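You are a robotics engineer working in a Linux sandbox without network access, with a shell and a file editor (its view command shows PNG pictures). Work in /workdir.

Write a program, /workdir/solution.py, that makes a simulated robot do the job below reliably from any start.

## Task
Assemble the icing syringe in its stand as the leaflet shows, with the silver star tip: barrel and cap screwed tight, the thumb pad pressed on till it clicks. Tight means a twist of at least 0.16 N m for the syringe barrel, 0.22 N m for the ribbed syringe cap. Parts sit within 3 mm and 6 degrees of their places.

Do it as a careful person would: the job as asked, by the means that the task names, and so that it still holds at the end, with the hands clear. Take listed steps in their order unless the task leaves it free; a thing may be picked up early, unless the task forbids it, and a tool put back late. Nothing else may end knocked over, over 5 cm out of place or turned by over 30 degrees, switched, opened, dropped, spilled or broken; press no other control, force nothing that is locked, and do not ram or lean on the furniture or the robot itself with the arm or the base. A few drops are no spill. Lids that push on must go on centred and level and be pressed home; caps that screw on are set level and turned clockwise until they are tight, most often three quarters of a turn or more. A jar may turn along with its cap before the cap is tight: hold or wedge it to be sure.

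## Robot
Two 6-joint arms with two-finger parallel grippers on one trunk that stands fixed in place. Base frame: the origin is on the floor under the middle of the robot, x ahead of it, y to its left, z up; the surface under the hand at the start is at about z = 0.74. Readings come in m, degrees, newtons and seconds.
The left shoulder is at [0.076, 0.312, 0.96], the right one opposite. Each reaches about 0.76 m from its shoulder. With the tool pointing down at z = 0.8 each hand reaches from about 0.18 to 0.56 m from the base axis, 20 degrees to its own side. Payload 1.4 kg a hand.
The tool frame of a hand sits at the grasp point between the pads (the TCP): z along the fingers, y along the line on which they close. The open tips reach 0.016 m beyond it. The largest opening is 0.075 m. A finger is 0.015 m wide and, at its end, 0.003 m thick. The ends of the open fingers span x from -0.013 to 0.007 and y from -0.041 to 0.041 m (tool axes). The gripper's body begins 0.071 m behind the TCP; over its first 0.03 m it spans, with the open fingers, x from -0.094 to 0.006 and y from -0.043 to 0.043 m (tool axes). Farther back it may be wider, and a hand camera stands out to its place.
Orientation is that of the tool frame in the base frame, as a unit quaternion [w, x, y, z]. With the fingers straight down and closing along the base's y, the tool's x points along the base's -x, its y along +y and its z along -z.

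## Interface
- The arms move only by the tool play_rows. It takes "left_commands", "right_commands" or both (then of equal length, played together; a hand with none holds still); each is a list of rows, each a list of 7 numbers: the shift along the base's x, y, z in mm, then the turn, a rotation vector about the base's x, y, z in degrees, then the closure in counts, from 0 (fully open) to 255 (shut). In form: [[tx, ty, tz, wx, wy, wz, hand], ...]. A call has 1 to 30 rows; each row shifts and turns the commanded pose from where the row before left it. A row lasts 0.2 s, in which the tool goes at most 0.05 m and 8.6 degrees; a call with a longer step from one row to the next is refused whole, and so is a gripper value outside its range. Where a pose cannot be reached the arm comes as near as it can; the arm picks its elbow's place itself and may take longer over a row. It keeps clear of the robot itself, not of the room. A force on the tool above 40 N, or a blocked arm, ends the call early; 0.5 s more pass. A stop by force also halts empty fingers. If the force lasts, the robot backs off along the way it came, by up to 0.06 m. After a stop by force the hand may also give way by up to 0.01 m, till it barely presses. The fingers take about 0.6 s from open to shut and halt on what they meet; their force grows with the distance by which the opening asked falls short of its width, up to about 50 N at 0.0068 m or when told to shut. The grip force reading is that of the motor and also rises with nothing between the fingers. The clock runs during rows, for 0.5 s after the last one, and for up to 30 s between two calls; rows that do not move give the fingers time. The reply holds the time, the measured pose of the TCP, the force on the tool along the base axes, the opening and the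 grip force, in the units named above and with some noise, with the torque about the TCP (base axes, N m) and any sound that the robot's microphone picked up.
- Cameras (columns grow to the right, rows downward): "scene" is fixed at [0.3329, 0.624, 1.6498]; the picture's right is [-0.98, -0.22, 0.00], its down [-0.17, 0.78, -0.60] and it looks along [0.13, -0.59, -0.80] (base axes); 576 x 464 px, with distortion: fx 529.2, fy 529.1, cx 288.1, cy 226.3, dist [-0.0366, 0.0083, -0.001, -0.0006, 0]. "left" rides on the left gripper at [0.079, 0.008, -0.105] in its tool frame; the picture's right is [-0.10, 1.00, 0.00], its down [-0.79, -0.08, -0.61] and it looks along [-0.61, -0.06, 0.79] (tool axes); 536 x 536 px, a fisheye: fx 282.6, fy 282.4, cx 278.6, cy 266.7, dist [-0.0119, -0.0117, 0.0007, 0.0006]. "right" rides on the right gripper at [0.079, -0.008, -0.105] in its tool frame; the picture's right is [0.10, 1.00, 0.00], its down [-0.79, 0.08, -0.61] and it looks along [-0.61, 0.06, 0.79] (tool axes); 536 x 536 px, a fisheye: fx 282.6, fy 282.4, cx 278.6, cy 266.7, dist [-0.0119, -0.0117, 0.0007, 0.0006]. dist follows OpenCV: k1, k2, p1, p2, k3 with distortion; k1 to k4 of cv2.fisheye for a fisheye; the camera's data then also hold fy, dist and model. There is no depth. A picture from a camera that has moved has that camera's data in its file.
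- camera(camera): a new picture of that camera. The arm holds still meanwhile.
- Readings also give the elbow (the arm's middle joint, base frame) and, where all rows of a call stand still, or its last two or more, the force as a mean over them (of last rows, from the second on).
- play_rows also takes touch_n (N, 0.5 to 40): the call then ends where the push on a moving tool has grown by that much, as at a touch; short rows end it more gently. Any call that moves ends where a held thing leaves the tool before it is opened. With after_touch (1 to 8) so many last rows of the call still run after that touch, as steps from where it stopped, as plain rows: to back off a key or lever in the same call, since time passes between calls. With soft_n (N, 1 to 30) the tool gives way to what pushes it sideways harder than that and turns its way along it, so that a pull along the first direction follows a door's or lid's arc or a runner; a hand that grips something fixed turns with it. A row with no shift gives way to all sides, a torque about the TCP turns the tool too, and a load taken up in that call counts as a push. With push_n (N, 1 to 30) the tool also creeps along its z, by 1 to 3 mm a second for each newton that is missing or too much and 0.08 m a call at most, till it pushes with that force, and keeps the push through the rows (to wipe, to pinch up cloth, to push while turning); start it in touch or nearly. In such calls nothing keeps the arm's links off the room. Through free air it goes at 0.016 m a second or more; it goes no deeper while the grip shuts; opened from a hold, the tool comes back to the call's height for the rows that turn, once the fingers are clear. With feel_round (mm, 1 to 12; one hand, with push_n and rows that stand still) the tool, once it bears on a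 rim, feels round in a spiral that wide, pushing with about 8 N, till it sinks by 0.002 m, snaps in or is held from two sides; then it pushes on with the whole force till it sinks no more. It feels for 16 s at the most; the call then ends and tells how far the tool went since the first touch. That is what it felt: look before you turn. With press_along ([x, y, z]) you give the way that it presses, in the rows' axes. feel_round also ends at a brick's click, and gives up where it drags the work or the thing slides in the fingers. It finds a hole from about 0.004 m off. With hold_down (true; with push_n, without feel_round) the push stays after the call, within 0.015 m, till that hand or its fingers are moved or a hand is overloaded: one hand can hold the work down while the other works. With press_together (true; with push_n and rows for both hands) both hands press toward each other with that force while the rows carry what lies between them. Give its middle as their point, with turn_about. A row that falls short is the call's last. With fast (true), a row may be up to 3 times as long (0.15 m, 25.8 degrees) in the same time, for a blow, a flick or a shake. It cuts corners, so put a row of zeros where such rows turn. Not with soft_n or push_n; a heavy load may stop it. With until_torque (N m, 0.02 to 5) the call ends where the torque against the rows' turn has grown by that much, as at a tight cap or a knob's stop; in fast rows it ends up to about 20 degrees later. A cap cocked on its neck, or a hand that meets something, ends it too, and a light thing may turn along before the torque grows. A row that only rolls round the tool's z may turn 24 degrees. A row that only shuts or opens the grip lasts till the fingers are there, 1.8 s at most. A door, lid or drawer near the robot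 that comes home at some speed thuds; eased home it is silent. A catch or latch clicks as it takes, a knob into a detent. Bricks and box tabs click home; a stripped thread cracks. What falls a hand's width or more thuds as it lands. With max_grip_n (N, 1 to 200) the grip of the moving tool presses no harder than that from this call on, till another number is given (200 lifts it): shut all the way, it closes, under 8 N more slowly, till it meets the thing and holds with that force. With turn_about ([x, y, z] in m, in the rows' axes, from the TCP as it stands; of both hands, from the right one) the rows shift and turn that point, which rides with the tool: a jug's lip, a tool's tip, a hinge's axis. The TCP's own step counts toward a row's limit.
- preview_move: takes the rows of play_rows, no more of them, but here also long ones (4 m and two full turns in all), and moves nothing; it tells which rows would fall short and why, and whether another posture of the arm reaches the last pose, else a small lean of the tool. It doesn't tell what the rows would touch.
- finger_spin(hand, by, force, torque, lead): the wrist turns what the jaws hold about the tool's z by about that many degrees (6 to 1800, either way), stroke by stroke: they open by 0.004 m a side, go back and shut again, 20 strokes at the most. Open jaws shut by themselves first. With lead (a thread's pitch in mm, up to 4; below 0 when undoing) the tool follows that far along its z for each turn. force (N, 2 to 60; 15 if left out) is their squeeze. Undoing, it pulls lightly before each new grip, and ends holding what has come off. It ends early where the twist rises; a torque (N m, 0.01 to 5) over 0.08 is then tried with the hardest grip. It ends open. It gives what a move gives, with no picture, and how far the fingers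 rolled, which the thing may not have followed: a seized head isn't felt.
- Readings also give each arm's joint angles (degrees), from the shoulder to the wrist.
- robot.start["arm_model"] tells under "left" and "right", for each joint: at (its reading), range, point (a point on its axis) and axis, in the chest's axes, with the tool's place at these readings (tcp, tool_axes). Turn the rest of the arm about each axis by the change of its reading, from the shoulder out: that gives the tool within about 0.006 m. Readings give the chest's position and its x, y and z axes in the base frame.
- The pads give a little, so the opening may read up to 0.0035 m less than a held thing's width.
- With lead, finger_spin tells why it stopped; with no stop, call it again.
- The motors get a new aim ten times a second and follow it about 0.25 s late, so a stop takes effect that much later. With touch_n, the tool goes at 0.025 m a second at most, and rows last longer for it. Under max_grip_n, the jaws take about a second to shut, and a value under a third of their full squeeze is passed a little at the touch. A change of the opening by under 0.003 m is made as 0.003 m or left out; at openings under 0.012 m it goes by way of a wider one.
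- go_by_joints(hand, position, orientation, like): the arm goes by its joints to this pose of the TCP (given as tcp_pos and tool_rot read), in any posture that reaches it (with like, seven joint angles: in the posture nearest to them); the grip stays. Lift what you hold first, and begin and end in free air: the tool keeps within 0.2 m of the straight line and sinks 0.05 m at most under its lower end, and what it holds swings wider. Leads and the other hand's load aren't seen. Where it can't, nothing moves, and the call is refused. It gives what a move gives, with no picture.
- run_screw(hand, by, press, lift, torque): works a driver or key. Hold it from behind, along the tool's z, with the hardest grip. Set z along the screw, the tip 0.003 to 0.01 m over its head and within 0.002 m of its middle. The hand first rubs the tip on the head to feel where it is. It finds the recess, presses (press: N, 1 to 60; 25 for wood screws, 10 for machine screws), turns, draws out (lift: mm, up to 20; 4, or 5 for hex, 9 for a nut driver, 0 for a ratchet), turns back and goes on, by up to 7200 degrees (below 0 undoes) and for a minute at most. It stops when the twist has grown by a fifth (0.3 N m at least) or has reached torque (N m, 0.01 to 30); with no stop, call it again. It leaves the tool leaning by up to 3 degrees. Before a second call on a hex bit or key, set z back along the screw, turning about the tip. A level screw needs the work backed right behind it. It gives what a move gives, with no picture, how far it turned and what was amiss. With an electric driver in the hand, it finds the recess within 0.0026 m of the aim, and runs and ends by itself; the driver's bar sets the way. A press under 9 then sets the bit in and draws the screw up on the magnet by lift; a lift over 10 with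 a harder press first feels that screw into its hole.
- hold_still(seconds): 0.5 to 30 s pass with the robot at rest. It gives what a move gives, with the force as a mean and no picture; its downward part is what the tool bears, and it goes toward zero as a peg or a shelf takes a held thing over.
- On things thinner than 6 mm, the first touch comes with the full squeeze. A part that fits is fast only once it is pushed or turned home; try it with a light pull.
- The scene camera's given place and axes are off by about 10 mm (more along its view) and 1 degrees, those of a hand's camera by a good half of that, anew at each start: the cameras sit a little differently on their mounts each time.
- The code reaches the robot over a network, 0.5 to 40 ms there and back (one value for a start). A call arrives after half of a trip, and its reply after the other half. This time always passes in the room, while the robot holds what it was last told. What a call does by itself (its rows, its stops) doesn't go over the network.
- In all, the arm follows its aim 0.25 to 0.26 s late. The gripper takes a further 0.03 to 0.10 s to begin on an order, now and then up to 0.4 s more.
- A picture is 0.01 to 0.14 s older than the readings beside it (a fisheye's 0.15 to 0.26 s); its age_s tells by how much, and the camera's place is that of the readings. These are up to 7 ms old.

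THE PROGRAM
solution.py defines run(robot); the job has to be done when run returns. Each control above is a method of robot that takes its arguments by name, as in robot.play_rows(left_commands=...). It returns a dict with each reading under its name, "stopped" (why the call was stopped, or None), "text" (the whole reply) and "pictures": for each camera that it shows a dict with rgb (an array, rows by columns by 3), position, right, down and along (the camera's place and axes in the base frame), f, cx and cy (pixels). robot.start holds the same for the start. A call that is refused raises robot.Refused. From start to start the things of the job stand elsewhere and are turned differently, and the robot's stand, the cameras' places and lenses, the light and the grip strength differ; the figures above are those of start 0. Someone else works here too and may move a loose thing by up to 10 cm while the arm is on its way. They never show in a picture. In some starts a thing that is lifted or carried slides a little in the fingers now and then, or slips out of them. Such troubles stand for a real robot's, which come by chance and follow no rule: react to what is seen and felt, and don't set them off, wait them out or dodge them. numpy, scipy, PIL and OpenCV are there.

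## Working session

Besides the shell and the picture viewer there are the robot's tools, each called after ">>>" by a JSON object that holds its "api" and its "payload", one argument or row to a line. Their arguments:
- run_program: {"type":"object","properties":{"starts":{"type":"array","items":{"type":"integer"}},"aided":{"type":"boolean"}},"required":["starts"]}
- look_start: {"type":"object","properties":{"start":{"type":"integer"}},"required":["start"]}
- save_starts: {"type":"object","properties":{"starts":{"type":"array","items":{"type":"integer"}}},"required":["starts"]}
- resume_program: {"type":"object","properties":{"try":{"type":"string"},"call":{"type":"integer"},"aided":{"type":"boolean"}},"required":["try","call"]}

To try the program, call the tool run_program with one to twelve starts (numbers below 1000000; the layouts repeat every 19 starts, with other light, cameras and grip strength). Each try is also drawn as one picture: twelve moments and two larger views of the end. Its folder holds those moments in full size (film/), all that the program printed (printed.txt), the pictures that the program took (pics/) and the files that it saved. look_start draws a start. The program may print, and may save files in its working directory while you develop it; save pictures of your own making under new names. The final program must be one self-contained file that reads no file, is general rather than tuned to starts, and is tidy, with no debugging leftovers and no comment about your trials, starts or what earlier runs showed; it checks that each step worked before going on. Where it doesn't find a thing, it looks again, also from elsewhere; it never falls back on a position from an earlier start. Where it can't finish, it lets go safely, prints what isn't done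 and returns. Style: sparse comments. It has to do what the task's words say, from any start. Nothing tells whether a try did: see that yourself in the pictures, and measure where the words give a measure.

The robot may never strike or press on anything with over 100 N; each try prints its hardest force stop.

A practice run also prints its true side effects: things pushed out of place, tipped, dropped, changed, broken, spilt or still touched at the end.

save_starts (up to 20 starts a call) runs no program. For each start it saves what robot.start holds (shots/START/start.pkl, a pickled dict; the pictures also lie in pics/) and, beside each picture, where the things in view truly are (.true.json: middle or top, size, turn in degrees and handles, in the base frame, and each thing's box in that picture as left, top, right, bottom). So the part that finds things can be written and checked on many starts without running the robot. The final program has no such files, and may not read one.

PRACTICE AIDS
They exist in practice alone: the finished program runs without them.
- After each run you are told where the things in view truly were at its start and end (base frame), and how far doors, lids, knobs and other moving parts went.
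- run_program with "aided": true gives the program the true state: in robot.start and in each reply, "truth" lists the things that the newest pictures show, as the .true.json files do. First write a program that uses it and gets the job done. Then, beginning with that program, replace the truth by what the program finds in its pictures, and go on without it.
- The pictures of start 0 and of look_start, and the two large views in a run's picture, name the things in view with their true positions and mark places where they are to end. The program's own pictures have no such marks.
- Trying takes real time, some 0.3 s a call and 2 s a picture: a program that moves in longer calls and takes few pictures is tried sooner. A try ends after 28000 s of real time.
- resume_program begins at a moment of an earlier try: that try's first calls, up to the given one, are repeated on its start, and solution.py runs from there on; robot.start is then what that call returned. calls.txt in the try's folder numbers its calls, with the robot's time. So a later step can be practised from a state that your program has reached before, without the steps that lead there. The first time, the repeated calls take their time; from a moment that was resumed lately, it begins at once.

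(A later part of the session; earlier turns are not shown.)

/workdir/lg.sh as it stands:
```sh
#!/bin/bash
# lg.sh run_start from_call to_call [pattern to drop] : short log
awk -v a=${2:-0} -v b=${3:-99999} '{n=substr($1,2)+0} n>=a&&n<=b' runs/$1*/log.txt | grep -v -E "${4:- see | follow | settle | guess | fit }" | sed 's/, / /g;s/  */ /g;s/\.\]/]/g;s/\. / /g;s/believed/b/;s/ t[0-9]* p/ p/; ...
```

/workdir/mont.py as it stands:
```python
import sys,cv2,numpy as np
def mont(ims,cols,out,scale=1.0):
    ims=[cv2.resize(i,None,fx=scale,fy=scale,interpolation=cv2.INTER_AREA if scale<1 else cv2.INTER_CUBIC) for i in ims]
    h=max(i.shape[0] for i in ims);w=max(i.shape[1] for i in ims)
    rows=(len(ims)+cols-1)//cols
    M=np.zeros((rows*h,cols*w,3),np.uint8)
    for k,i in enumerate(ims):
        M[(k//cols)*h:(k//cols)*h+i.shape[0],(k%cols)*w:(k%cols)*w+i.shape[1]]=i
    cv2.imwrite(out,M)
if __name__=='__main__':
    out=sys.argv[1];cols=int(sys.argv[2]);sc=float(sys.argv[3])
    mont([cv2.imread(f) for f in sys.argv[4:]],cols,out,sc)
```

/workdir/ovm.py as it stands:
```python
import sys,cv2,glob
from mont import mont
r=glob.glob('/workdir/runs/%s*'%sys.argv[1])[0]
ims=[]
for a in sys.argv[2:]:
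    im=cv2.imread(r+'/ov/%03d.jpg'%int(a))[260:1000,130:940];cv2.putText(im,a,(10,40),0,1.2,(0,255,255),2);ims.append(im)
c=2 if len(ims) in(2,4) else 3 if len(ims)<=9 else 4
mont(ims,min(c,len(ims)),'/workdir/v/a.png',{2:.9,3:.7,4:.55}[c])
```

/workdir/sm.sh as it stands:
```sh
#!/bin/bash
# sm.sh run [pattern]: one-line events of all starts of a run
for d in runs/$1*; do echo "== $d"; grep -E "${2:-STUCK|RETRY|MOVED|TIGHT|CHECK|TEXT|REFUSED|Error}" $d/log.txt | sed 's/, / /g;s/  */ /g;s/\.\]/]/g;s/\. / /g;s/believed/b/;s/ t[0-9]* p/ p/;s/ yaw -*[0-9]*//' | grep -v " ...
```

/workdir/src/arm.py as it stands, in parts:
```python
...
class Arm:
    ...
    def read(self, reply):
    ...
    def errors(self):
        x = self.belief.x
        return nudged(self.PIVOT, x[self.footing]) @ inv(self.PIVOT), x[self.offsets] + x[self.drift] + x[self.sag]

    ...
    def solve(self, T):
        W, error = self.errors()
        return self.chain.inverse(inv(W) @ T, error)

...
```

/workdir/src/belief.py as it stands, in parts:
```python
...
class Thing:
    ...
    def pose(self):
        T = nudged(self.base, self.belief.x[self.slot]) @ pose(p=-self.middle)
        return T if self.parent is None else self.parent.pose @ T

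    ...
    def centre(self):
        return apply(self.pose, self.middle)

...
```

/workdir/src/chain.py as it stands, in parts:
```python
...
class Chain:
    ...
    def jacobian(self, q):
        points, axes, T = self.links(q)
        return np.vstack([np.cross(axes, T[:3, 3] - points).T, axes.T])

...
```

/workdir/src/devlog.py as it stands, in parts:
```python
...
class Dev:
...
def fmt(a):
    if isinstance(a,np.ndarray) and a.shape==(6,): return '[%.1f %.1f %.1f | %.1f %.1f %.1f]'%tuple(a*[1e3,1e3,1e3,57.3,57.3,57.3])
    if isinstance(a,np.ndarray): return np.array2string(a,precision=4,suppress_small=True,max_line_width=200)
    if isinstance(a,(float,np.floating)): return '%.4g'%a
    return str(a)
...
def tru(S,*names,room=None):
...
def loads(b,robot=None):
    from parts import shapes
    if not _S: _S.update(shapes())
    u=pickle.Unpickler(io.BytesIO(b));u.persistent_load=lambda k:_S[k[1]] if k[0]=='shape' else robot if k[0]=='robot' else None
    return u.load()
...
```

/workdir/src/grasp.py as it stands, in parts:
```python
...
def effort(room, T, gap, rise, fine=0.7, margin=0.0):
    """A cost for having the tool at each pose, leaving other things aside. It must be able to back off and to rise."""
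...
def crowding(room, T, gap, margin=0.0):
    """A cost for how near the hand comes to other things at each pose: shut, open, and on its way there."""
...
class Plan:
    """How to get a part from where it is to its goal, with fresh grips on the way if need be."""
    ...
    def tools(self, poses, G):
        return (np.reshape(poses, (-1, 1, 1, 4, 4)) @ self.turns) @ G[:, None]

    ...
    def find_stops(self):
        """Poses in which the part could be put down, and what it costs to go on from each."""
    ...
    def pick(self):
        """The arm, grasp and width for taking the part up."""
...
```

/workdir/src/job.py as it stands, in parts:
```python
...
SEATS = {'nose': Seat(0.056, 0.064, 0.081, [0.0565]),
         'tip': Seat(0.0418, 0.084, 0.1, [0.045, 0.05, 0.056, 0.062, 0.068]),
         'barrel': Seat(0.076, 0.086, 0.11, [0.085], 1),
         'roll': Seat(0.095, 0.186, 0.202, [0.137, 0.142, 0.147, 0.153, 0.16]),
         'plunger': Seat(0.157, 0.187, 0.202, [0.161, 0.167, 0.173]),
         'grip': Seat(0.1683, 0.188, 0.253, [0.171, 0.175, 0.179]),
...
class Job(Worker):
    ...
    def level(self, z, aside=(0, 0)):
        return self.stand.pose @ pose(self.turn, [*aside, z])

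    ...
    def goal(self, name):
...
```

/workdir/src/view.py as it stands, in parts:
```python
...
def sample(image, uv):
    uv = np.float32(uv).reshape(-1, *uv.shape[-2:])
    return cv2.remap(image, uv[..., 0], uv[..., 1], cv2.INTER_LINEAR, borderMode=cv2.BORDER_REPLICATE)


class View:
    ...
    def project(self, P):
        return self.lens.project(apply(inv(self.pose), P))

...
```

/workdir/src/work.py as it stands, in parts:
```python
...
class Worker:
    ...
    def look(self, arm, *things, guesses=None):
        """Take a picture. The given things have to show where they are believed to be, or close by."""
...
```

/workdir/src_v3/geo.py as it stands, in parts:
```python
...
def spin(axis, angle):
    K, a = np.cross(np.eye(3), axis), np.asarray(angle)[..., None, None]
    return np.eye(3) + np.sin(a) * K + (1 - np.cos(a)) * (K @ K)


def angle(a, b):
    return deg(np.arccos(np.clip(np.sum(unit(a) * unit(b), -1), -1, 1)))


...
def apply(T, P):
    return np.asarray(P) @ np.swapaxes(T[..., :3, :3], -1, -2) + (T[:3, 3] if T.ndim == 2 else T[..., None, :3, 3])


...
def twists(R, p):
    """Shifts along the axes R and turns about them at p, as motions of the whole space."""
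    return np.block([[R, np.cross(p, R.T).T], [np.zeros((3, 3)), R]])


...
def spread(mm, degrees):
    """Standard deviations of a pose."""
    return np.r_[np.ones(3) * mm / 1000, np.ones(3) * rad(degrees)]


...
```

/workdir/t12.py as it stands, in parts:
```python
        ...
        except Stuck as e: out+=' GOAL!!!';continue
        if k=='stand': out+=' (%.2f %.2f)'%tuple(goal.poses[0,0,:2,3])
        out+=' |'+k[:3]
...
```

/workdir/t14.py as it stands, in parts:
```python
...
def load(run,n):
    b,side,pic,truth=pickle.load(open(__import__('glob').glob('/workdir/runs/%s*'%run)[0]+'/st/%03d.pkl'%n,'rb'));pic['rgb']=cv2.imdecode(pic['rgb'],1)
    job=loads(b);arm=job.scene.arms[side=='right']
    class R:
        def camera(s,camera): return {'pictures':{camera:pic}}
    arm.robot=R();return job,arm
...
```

```bash
cd /workdir; N=16 ./sm.sh 042 "STUCK|RETRY|MOVED|TIGHT|TEXT|THREAD" 130
```

```text
== runs/042_start0
c197 p50 THREAD [-0.3 0.3 0.2 | 0.2 -0.1 -154.0] barrel true [ 0 0 140] tilt 0 b [-0.4 0.6 141.2]
c263 p55 TIGHT barrel 3.15 0.49 0.08
c387 p80 STUCK there is no way to take the cap
c414 p88 STUCK there is no way to take the cap
c444 p98 STUCK there is no way to take the cap
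c474 p108 STUCK there is no way to take the cap
c500 p116 STUCK there is no way to take the cap
c530 p126 STUCK there is no way to take the cap
c540 t914 p126  OFF: cap[ 222. -138. -168.] pad[ 360. -275. 
== runs/042_start12
c200 p56 THREAD [0.7 0.2 -0.2 | -0.0 1.2 155.7] barrel true [ 0 0 140] tilt 0 b [0.8 0.9 140.8]
c258 p60 TIGHT barrel 3.102 0.52 0.08
c403 p90 RETRY grip [-1.1 0.8 9.9 | 0.3 0.1 0.1]
c424 p94 STUCK there is no way to take the cap
c452 p103 STUCK there is no way to take the cap
c482 p113 STUCK there is no way to take the cap
c512 p123 STUCK there is no way to take the cap
c540 p132 STUCK there is no way to take the cap
c570 p142 STUCK there is no way to take the cap
c580 t1030 p142  OFF: cap[ 249. -350. -168.] pad[ 162. -355.
== runs/042_start14
c197 p50 THREAD [-0.3 -0.1 -0.1 | 0.6 -0.4 -149.4] barrel true [ 1 0 140] tilt 0 b [-0.5 0.3 140.9]
c262 p55 TIGHT barrel 3.055 0.57 0.08
c425 p88 THREAD [-0.3 0.1 -1.0 | -0.6 -0.9 170.1] cap true [ 0 0 193] tilt 0 b [-1.2 0.2 194.0]
c481 p92 TIGHT cap 3.042 0.5 0.07
c556 p105 TEXT play_rows None heard: snap
c564 t911 p105  ALL IN PLACE
== runs/042_start3
c223 p57 THREAD [-0.2 0.2 0.9 | 0.1 0.3 -109.7] barrel true [ 0 0 140] tilt 0 b [-0.1 0.1 141.9]
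c291 p62 TEXT play_rows stopped in row 4 (right hand): the held thing left the tool; the commanded pose is now the measured one st
c292 p62 STUCK the right hand was stopped while turning
c330 p73 STUCK the fingers did not get hold of the barrel
c369 p85 STUCK the fingers did not get hold of the barrel
c408 p97 STUCK the fingers did not get hold of the barrel
c443 p107 STUCK the fingers did not get hold of the barrel
c482 p119 STUCK the fingers did not get hold of the barrel
c493 t944 p119  OFF: nose[-2.  0.  6.] tip[-2.  0.  8.] barr
== runs/042_start7
c179 p50 THREAD [-0.1 0.0 0.4 | 0.2 -0.0 -110.6] barrel true [ 0 0 140] tilt 0 b [-0.2 0.3 141.4]
c248 p55 TIGHT barrel 3.302 0.48 0.09
c255 p57 STUCK the roll is not where it was
c330 p73 TEXT play_rows None heard: thud
c441 p98 THREAD [0.2 -0.1 -1.0 | 0.8 0.6 -59.4] cap true [ 0 -1 194] tilt 0 b [-0.3 -0.1 194.0]
c509 p103 TIGHT cap 3.084 0.49 0.08
c534 p111 STUCK the fingers did not get hold of the stem
c575 p124 STUCK the fingers did not get hold of the stem
c636 p144 STUCK the fingers did not get hold of the stem
c675 p156 STUCK the fingers did not get hold of the stem
c717 p169 STUCK the fingers did not get hold of the stem
c781 p189 STUCK the fingers did not get hold of the stem
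c799 t1531 p192  OFF: roll[ -48. -115. -110.] plunger[  0.  
== runs/042_start9
c197 p50 THREAD [0.4 0.4 -0.1 | -0.3 0.6 147.9] barrel true [ 0 0 140] tilt 0 b [0.2 0.9 140.9]
c254 p54 TIGHT barrel 3.094 0.57 0.08
c412 p94 THREAD [-0.1 0.0 -0.1 | 0.6 0.6 -0.1] cap true [ -1 0 195] tilt 0 b [-0.7 0.2 194.9]
c480 p99 TIGHT cap 3.057 0.5 0.07
c537 p112 TEXT play_rows None heard: snap
c545 t918 p112  ALL IN PLACE
```

```bash
cd /workdir && N=22 W=170 ./lg.sh 042_start3 268 296; echo; N=40 W=150 ./lg.sh 042_start7 284 345 " see | follow | settle | guess | fit |found|rivals|^c[0-9]* t[0-9]* p[0-9]*  [a-z]* [0-9]* \[\["; grep -E "CHECK roll|CHECK plunger" runs/042_start7/log.txt | cut -c1-200
```

```text
c270 p61 watch stand 0.7977 421.4
c270 p61 regrip [0.0 -1.6 -0.5 | -0.4 -0.1 -0.2] barrel true [ 0 0 135] tilt 0 b [0.0 0.3 134.7]
c272 p61 turned 2.314 0.07 [-1.2 -1.1 -2.0 | -0.2 0.8 -0.1] barrel true [ -1 0 134] tilt 1 b [0.0 0.3 134.7]
c273 p61 turned 2.402 0.08 [-0.5 -1.2 -2.3 | -0.5 0.6 0.5] barrel true [ -1 1 134] tilt 1 b [0.0 0.3 134.7]
c274 p61 turned 2.493 0.08 [-0.8 -1.1 -2.6 | -0.2 0.4 0.4] barrel true [ -1 1 134] tilt 1 b [0.0 0.3 134.7]
c275 p61 turned 2.586 0.07 [-0.6 -0.9 -3.2 | -0.4 0.5 -0.0] barrel true [ 0 1 134] tilt 0 b [0.0 0.3 134.7]
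c276 p61 turned 2.68 0.09 [-0.3 -0.5 -2.5 | 0.3 0.0 0.6] barrel true [ -1 0 133] tilt 0 b [0.0 0.3 134.7]
c277 p61 turned 2.767 0.09 [0.7 -0.1 -2.5 | -0.0 -0.1 0.6] barrel true [ 0 1 133] tilt 1 b [0.0 0.3 134.7]
c278 p61 turned 2.849 0.08 [-1.0 0.9 -2.1 | 0.3 -0.3 0.8] barrel true [ 0 0 133] tilt 0 b [0.0 0.3 134.7]
c279 p61 turned 2.872 0.08 [-0.6 0.7 -1.8 | 0.3 -0.0 0.6] barrel true [ 0 0 133] tilt 0 b [0.0 0.3 134.7]
c284 p62 watch stand 0.7926 422.5
c284 p62 regrip [-0.5 -1.6 -0.6 | -0.2 -0.2 -0.2] barrel true [ 0 0 133] tilt 0 b [0.0 0.2 132.7]
c286 p62 turned 2.956 0.15 [-0.9 -0.7 -2.1 | -0.5 0.8 0.9] barrel true [ 0 0 132] tilt 0 b [0.0 0.2 132.7]
c287 p62 turned 3.041 0.36 [-0.6 0.8 -2.3 | -0.4 0.4 2.4] barrel true [ 0 1 132] tilt 0 b [0.0 0.2 132.7]
c288 p62 turned 3.128 0.36 [-0.5 -1.6 -2.4 | -0.8 0.5 2.8] barrel true [ 0 1 132] tilt 0 b [0.0 0.2 132.7]
c289 p62 turned 3.214 0.29 [1.8 0.6 -1.4 | 0.4 -0.1 2.2] barrel true [ 0 0 132] tilt 0 b [0.0 0.2 132.7]
c290 p62 turned 3.301 0.16 [12.1 2.4 -1.5 | 0.5 -2.8 1.0] barrel true [ -2 0 133] tilt 1 b [0.0 0.2 132.7]
c291 p62 TEXT play_rows stopped in row 4 (right hand): the held thing left the tool; the commanded pose is now the measured one stopped in row 4 (right hand): the held th
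c292 p62 STUCK the right hand was stopped while turning

c286 p67 watch roll 0.8269 193.5
c288 p68 watch roll 0.8213 211.9
c290 p69 watch roll 0.7331 214
c294 p69 settled [0.1 0.7 -0.4 | 0.2 -0.7 0.5]
c295 p69 gap 0.0275 0.032 4.7
c297 p70 watch roll 0.6823 141.8
c297 p70 in hand [1.3 0.1 -1.0 | -0.2 0.3 0.0] gap 0.027 up 0.0283
c297 p70 place True 1.43
c299 p71 watch roll 0.8001 157.4
c299 p71 watch stand 0.948 76.4
c301 p72 watch roll 0.7967 153
c301 p72 watch stand 1.039 109.2
c314 p72 above [-1.3 -2.3 6.0 | -0.5 -0.6 -0.3] roll true [ 6 4 219] tilt 157 b [-0.4 -2.1 223.0]
c315 p72 landed [-1.6 -1.7 -3.0 | 0.4 0.5 -0.2] roll true [ 8 6 212] tilt 148 b [-0.1 -1.9 214.0]
c316 p72 lowered 0.178 [-1.5 0.7 2.1 | -0.0 0.5 0.2] 1.7 roll true [ 6 8 208] tilt 148 b [-0.1 0.7 211.1]
c317 p72 lowered 0.173 [-4.5 -2.6 3.8 | -0.7 0.8 -0.2] 3.7 roll true [ 5 6 208] tilt 147 b [-2.9 -2.3 207.8]
c318 p72 wriggled [-1.5 3.0 -1.4 | 0.7 0.3 0.0] roll true [ 7 10 208] tilt 137 b [-0.2 2.6 202.6]
c319 p72 lowered 0.168 [-4.3 -2.2 2.4 | -0.8 1.3 0.2] 2.8 roll true [ 5 7 207] tilt 136 b [-2.5 -1.8 201.4]
c320 p72 lowered 0.163 [-3.6 -2.1 5.8 | -1.0 0.7 -0.5] 4.3 roll true [ 6 6 207] tilt 136 b [-2.1 -1.7 199.8]
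c321 p72 wriggled [-1.3 2.2 0.3 | 0.7 0.4 -0.2] roll true [ 8 9 207] tilt 129 b [-0.0 1.8 194.3]
c322 p72 lowered 0.158 [-2.8 -2.9 4.6 | -0.8 0.9 0.1] 2.4 roll true [ 7 6 207] tilt 128 b [-1.2 -2.6 193.6]
c323 p72 wriggled [-1.9 3.0 1.3 | 0.4 0.5 -0.4] roll true [ 7 10 207] tilt 121 b [-0.5 2.7 190.3]
c324 p72 lowered 0.153 [-2.6 -2.8 5.4 | -0.5 0.4 -0.1] 2.8 roll true [ 8 7 207] tilt 120 b [-1.4 -2.6 189.4]
c325 p72 wriggled [-1.1 2.2 2.1 | 0.3 0.4 -0.6] roll true [ 8 9 207] tilt 114 b [0.1 2.0 186.1]
c326 p72 lowered 0.153 [-1.2 -0.7 2.4 | 0.1 0.3 0.1] 1.5 roll true [ 9 7 207] tilt 114 b [-0.0 -0.8 186.4]
c330 p73 TEXT play_rows None heard: thud
c332 p74 CHECK roll (np.float64(0.52) 89) [0.1 -0.0 -0.1 | -0.6 0.5 0.0] roll true [ -48 -115 16] tilt 90 b [0.6 0.5 125.9]
c332 p74 DONE roll roll true [ -48 -115 16] tilt 90 b [0.6 0.5 125.9]
c332 p74 === checkpoint plunger
c332 p74 pick plunger right 2.213 beta 84 [-0.0099 0 0.0654]
c336 p75 watch plunger 0.6392 264
c338 p76 watch plunger 0.5712 261
c340 p77 watch plunger 0.5285 260
c332 t607 p74  CHECK roll (np.float64(0.52), 89) [0.1 -0.0 -0.1 | -0.6 0.5 0.0]  roll true [ -48. -115.   16.] yaw 224 tilt 90, believed [0.6, 0.5, 125.9]
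c370 t665 p82  CHECK plunger (np.float64(0.29), 252) [0.0 0.0 0.0 | -0.0 0.0 -0.0]  plunger true [  0.   0. 137.] yaw -18 tilt 0, believed [0.4, 0.3, 199.0]
```

```bash
cd /workdir && cat > t16.py <<'E'
import sys,os
os.environ['OMP_NUM_THREADS']=os.environ['OPENBLAS_NUM_THREADS']='1'
sys.path[:0]=['/workdir/src']
from devlog import *
from job import *
def ck(run,name): return loads(pickle.load(open('/workdir/runs/%s/ck_%s.pkl'%(run,name),'rb'))[0])
if __name__=='__main__':
  for r in sys.argv[1:]:
    w=ck(r,'cap');S=w.scene;t=S['cap'];P=Plan(S,t,w.goal('cap'));arm=S.arms[1]
    print(r,'direct',P.direct,'err',deg(arm.errors()[1]).round(1),'stand',w.stand.pose[:3,3].round(3))
    G=P.G[angle(P.G[:,:3,2],-Z)<1];print(' heights',G[:,2,3].round(4))
    for z in(.1865,.22,.253):
        T=w.stand.pose@pose(p=[0,0,z])@pose(spin(Z,rad(np.arange(0,360,15))))@G[0];q,s=arm.solve(T);i=s.argmax();print('  ',z,s.max().round(1),deg(q[i]).round())
print(deg(arm.chain.range).round())
E
python t16.py 042_start0 042_start12 042_start9 042_start14; python ovm.py 042_start7 69 70 71 72
```

```text
042_start0 direct 1.4488502753137822 err [ 0.2  0.3 -0.1 -1.4 -1.  -0.8] stand [ 0.273 -0.034  0.739]
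 heights [0.005 0.012 0.012 0.019 0.019 0.026]
   0.1865 20.1 [ 57.  16.   8. -22.   2.  93.]
   0.22 13.2 [  43.   13.    4.  -15.    2. -103.]
   0.253 5.8 [ 57.  13.  -4.  -8.   2. 108.]
042_start12 direct 1.557813498187844 err [-0.1 -0.1  0.1 -4.7  2.3 -1.6] stand [ 0.273 -0.044  0.74 ]
 heights [0.005 0.012 0.012 0.019 0.019 0.026]
   0.1865 18.1 [ 41.  14.  10. -20.  -2. -98.]
   0.22 10.7 [ 41.  13.   4. -13.  -2. -98.]
   0.253 3.7 [  41.   11.   -1.   -6.   -2. -114.]
042_start9 direct 1.1840484961632978 err [ 0.1  0.3 -0.5  2.5 -0.2 -0.6] stand [ 0.268 -0.037  0.74 ]
 heights [0.005 0.012 0.012 0.019 0.019 0.026]
   0.1865 24.3 [ 45.  13.  11. -26.   0. -91.]
   0.22 16.8 [ 45.  12.   4. -19.   0. -91.]
   0.253 9.8 [  45.   10.   -1.  -12.    0. -106.]
042_start14 direct 1.193654765454744 err [-0.   0.2 -0.2  3.7  1.5  1.5] stand [ 0.27  -0.03   0.739]
 heights [0.005 0.012 0.012 0.019 0.019 0.026]
   0.1865 24.7 [ 45.  15.   8. -27.  -1. -92.]
   0.22 17.2 [ 45.  15.   1. -19.  -1. -92.]
   0.253 10.3 [  45.   12.   -4.  -12.   -1. -108.]
[[-148.  -88.  -88. -178.  -88. -118.]
 [ 173.  118.   85.   -2.   88.  118.]]
```

View /workdir/v/a.png

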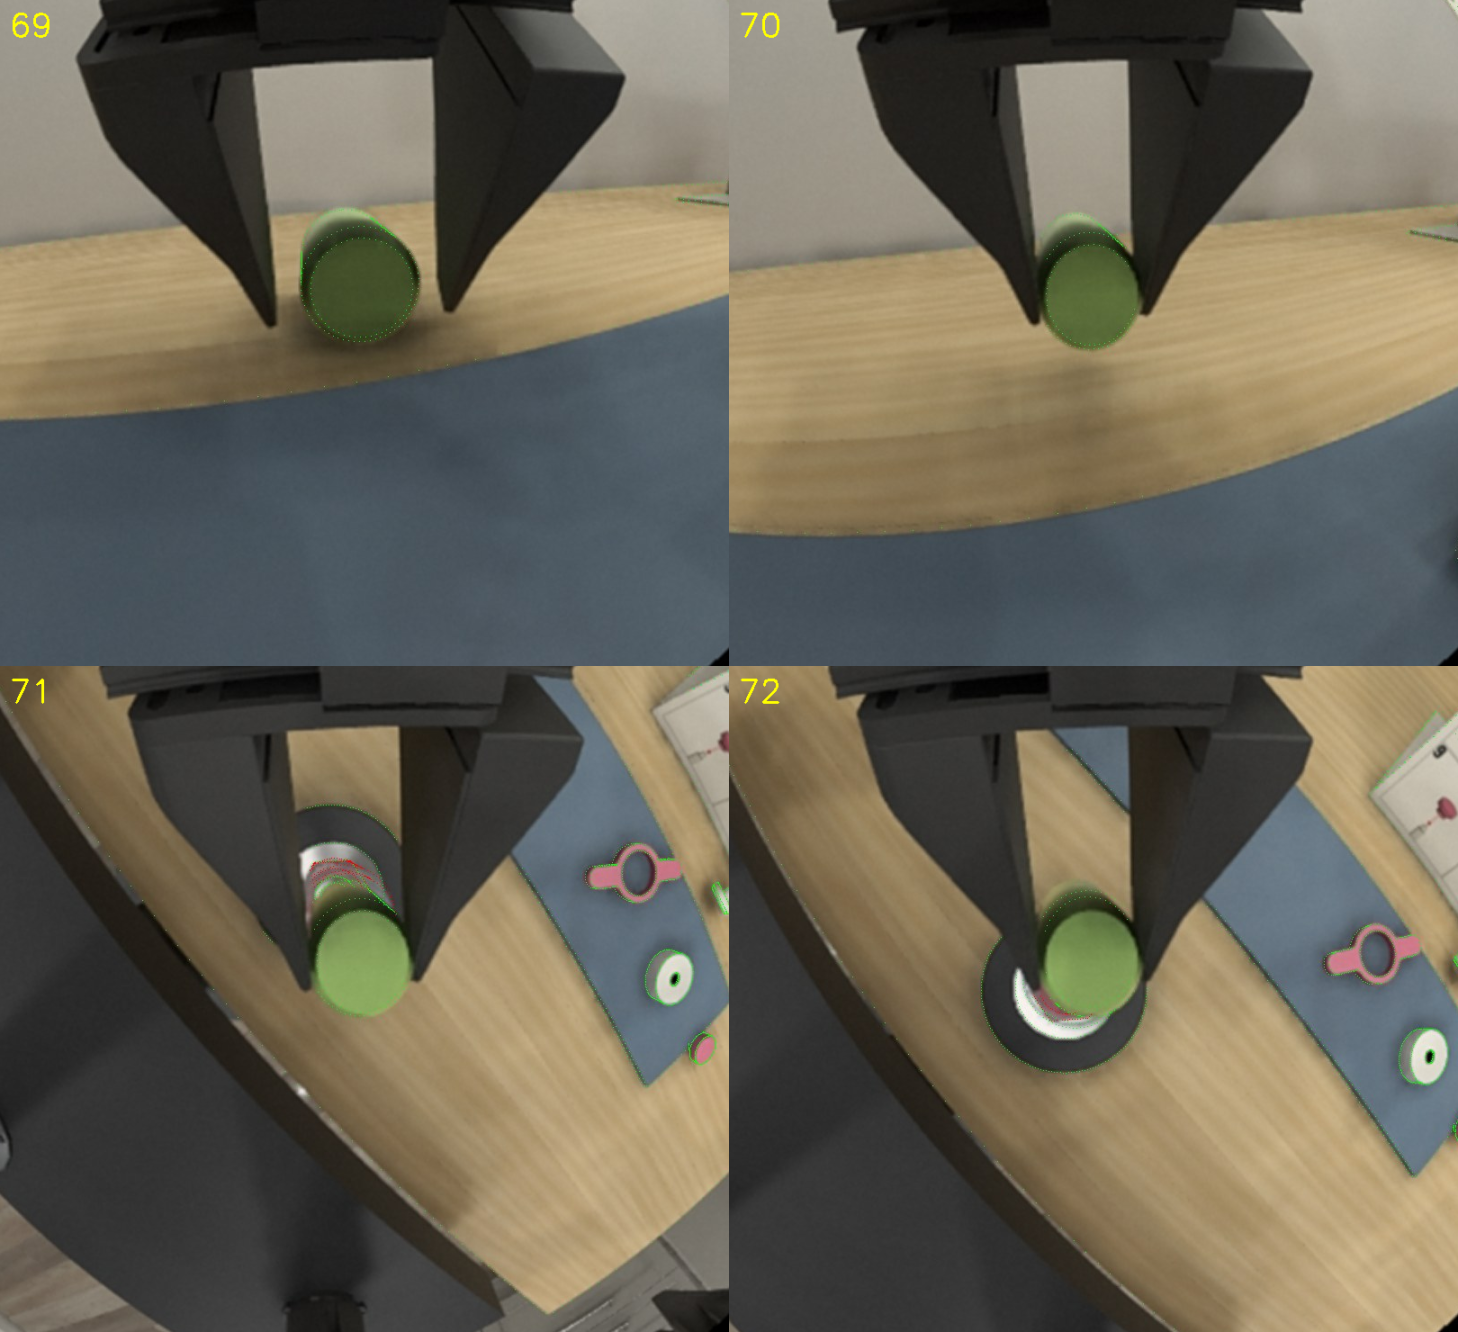

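```bash
cd /workdir && cat > t17.py <<'E'
"t17.py run name n...: belief after the picture against the truth, relative to the stand"
from t14 import *
import glob
run,name=sys.argv[1:3]
for n in map(int,sys.argv[3:]):
    job,arm=load(run,n);truth=pickle.load(open(glob.glob('/workdir/runs/%s*'%run)[0]+'/st/%03d.pkl'%n,'rb'))[3]
    Dev.last={'truth':truth};S=job.scene;t=S[name]
    try: v=job.look(arm,t)
    except Stuck as e: print(e)
    J=t.jacobian()-job.stand.jacobian();A=np.linalg.inv(twists(np.eye(3),apply(t.pose,t.middle)));sd=np.sqrt(np.diag(A@J@S.belief.P@J.T@A.T))
    print(n,tru(S,name),'tilt %.1f'%angle(t.pose[:3,2],Z),'sd',fmt(sd))
E
python t17.py 042_start7 roll 69 70 71 72; N=20 W=150 ./lg.sh 042_start7 302 314 " see | guess | fit "; cat > t18.py <<'E'
from t16 import *
for r in sys.argv[2:]:
    k=sys.argv[1];J=ck(r,k);S=J.scene;t=S[k]
    print(r,'centre',t.centre.round(3),'axis',t.pose[:3,2].round(2),'near',[(o.name,(o.centre-t.centre).round(3).tolist()) for o in S.things.values() if o is not t and norm((o.centre-t.centre)[:2])<.13])
    P=Plan(S,t,J.goal(k));P.find_stops()
    T=P.tools(t.pose,P.G)[0]
    for arm,room in P.rooms.items():
        gap=np.broadcast_to(P.width[:,None]+PLAY,T.shape[:2]);e=effort(room,T,gap,.03);ok=e<NEVER
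        sl=arm.solve(T)[1]
        c=crowding(room,T[ok],gap[ok]) if ok.any() else np.zeros(0)
        v=np.broadcast_to(P.value[arm][:,None],ok.shape)[ok]
        print('  ',arm.side,'slack>2',(sl>2).sum(),'max',sl.max().round(1),'effort ok',ok.sum(),'uncrowded',(c<NEVER).sum(),'onward',((c<NEVER)&(v<NEVER)).sum(),'betas',sorted(set(np.broadcast_to(angle(P.G[:,:3,2],-Z)[:,None],ok.shape)[ok].round().astype(int).tolist())),'valued betas',sorted(set(angle(P.G[:,:3,2],-Z)[P.value[arm]<NEVER].round().astype(int).tolist())))
    try: print(P.pick()[0].side,P.cost)
    except Stuck as e: print(e)
E
python t18.py cap 042_start0 042_start12;  grep -E "pick|place|STUCK" runs/042_start0/log.txt | tail -9 | cut -c1-120
```

```text
69  roll true [337. 337.  16.] yaw 145 tilt 90, believed [341.2, 337.7, 15.7] tilt 89.6 sd [23.8 24.0 9.6 | 4.1 1.4 4.0]
70  roll true [336. 337.  44.] yaw 145 tilt 90, believed [338.3, 337.9, 44.0] tilt 89.4 sd [23.8 23.8 9.6 | 1.9 1.3 4.0]
71  roll true [  2.   2. 231.] yaw 244 tilt 179, believed [-3.4, -2.2, 236.8] tilt 19.5 sd [1.7 1.7 1.0 | 0.8 0.7 3.3]
72  roll true [  7.   5. 224.] yaw 241 tilt 160, believed [0.8, -0.0, 230.2] tilt 1.9 sd [0.7 0.8 1.0 | 0.7 0.5 3.1]
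c302 p72 follow l 2 miss [0.01 -0.16 -0.39 0.19 -0.12 0.19] way [1 1 -1 1 0 0] F [-0.3 0.8 -0.4] bend 66
c302 p72 settle [-0.6 0.8 -3.1 | 0.3 0.1 -0.2]
c304 p72 settle [0.4 1.0 -2.2 | 0.4 -0.2 -0.1]
c306 p72 settle [1.3 1.8 -2.1 | 0.3 -0.1 0.1]
c308 p72 settle [1.5 1.9 -2.3 | 0.3 -0.1 0.1]
c310 p72 settle [1.5 1.9 -2.3 | 0.3 -0.1 0.0]
c312 p72 settle [0.9 1.5 -2.3 | 0.3 -0.0 0.1]
c314 p72 settle [1.7 2.0 -2.0 | 0.2 0.2 0.3]
c314 p72 above [-1.3 -2.3 6.0 | -0.5 -0.6 -0.3] roll true [ 6 4 219] tilt 157 b [-0.4 -2.1 223.0]
c328 t521 p68  place True 0.3599
c348 t546 p72  pick grip right 2.689 beta 12 [-0.002   0.0005  0.0178]
c359 t577 p76  place True 0.9236
c387 t619 p80  STUCK there is no way to take the cap
c414 t673 p88  STUCK there is no way to take the cap
c444 t731 p98  STUCK there is no way to take the cap
c474 t790 p108  STUCK there is no way to take the cap
c500 t840 p116  STUCK there is no way to take the cap
c530 t898 p126  STUCK there is no way to take the capTraceback (most recent call last):
  File "/workdir/t18.py", line 1, in <module>
    from t16 import *
  File "/workdir/t16.py", line 14, in <module>
    print(deg(arm.chain.range).round())
              ^^^
NameError: name 'arm' is not defined. Did you mean: 'Arm'?
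```

```bash
cd /workdir && sed -i '$d' t16.py && python t18.py cap 042_start0 042_start12; cat > t19.py <<'E'
"presence scores: each part at its seat in its own CHECK picture and in the one before"
from t14 import *
import re,glob
for run in sys.argv[1:]:
    L=[(m.group(2),int(m.group(1))) for m in re.finditer(r' p(\d+)  CHECK (\w+)',open(glob.glob('/workdir/runs/%s*'%run)[0]+'/log.txt').read())]
    out=run+' '
    for i,(name,n) in enumerate(L[:8]):
        out+='| '+name[:4]
        for m in [n]+[L[i-1][1]]*(i>0):
            job,arm=load(run,m);t=job.scene[name];t.put(job.level(SEATS[name].seat),spread(.7,1.5),job.stand)
            if name in('tip','roll'): t.colour=None
            v=job.look(arm);s=v.sightings[name]
            P=apply(t.pose,t.shape.skin[:600]);eye=v.pose[:3,3]
            for h in s.screens: P=P[~h(P,eye)]
            uv=v.project(P);free=sample(v.free,uv)[0]
            r,g,b=(np.log(sample(v.image,uv)[0]+12)-v.cast).T
            out+=' %.2f/%.2f'%(s.score,(sample(v.cue(COLOURS.get(name,'odd')),uv)[0]@free)/(free.sum()+1))
            if name=='roll': out+='(%.2f %.2f)'%(np.median((r-g)[free>.5]),np.median((b-g)[free>.5]))
    print(out,flush=True)
E
python t19.py 042_start0 042_start7 042_start9 042_start12 042_start14
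```

```text
042_start0 centre [ 0.495 -0.173  0.759] axis [ 0.01 -0.02  1.  ] near []
   left slack>2 212 max 30.1 effort ok 10 uncrowded 8 onward 0 betas [48] valued betas []
   right slack>2 820 max 48.3 effort ok 226 uncrowded 226 onward 0 betas [0, 12, 24, 36, 48] valued betas [0]
there is no way to take the cap
042_start12 centre [ 0.525 -0.393  0.759] axis [ 0.   -0.01  1.  ] near [('pad', [-0.087, -0.006, -0.009])]
   left slack>2 0 max -63.6 effort ok 0 uncrowded 0 onward 0 betas [] valued betas [0]
   right slack>2 744 max 47.6 effort ok 196 uncrowded 195 onward 0 betas [0, 12, 24, 36, 48] valued betas []
there is no way to take the cap
042_start0 | nose 0.76/0.92| tip 0.88/1.00 0.21/1.00| barr 0.52/0.96 0.07/0.32| roll 0.74/0.41(-0.06 -0.25) 0.42/0.00(0.11 -0.10)| plun 0.56/1.00 0.14/0.56| grip 0.78/0.82 0.05/0.00
042_start7 | nose 0.73/0.91| tip 0.87/1.00 0.25/1.00| barr 0.51/0.97 0.09/0.35| roll 0.51/0.00(0.26 0.04) 0.45/0.00(0.08 -0.10)| plun 0.12/0.81 0.27/0.46| grip 0.78/0.88 0.03/0.00| cap 0.89/0.97 0.10/0.25
042_start9 | nose 0.78/0.93| tip 0.86/1.00 0.25/1.00| barr 0.55/0.92 0.08/0.34| roll 0.81/0.38(-0.04 -0.25) 0.39/0.00(0.11 -0.11)| plun 0.53/0.99 0.15/0.61| grip 0.81/0.81 0.04/0.00| cap 0.79/0.96 0.09/0.31| pad 0.84/0.99 0.02/0.09
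042_start12 | nose 0.61/0.96| tip 0.76/0.99 0.52/0.58| barr 0.46/0.99 0.08/1.00| roll 0.83/0.32(-0.07 -0.24) 0.39/0.00(0.09 -0.03)| plun 0.47/0.99 0.12/0.69| grip 0.81/0.79 0.02/0.00
042_start14 | nose 0.69/0.89| tip 0.85/1.00 0.17/1.00| barr 0.47/0.99 0.07/0.29| roll 0.69/0.45(-0.06 -0.26) 0.39/0.00(0.08 -0.06)| plun 0.55/1.00 0.07/0.45| grip 0.79/0.80 0.04/0.00| cap 0.74/0.95 0.08/0.31| pad 0.83/0.99 0.04/0.00
```

```bash
cd /workdir && N=14 W=170 ./lg.sh 042_start3 292 335 " see | follow | settle | guess | fit |found|rivals|^c[0-9]* t[0-9]* p[0-9]*  [a-z]* [0-9]* \[\["; python ovm.py 042_start3 62 66 72 73
```

```text
c292 p62 STUCK the right hand was stopped while turning
c325 p72 watch stand 0.7791 371.5
c329 p73 watch stand 0.7178 420.5
c329 p73 regrip [-0.1 -1.5 -1.0 | 0.2 0.1 0.0] barrel true [-54 -3 110] tilt 57 b [1.4 0.1 133.0]
c330 p73 STUCK the fingers did not get hold of the barrel
```

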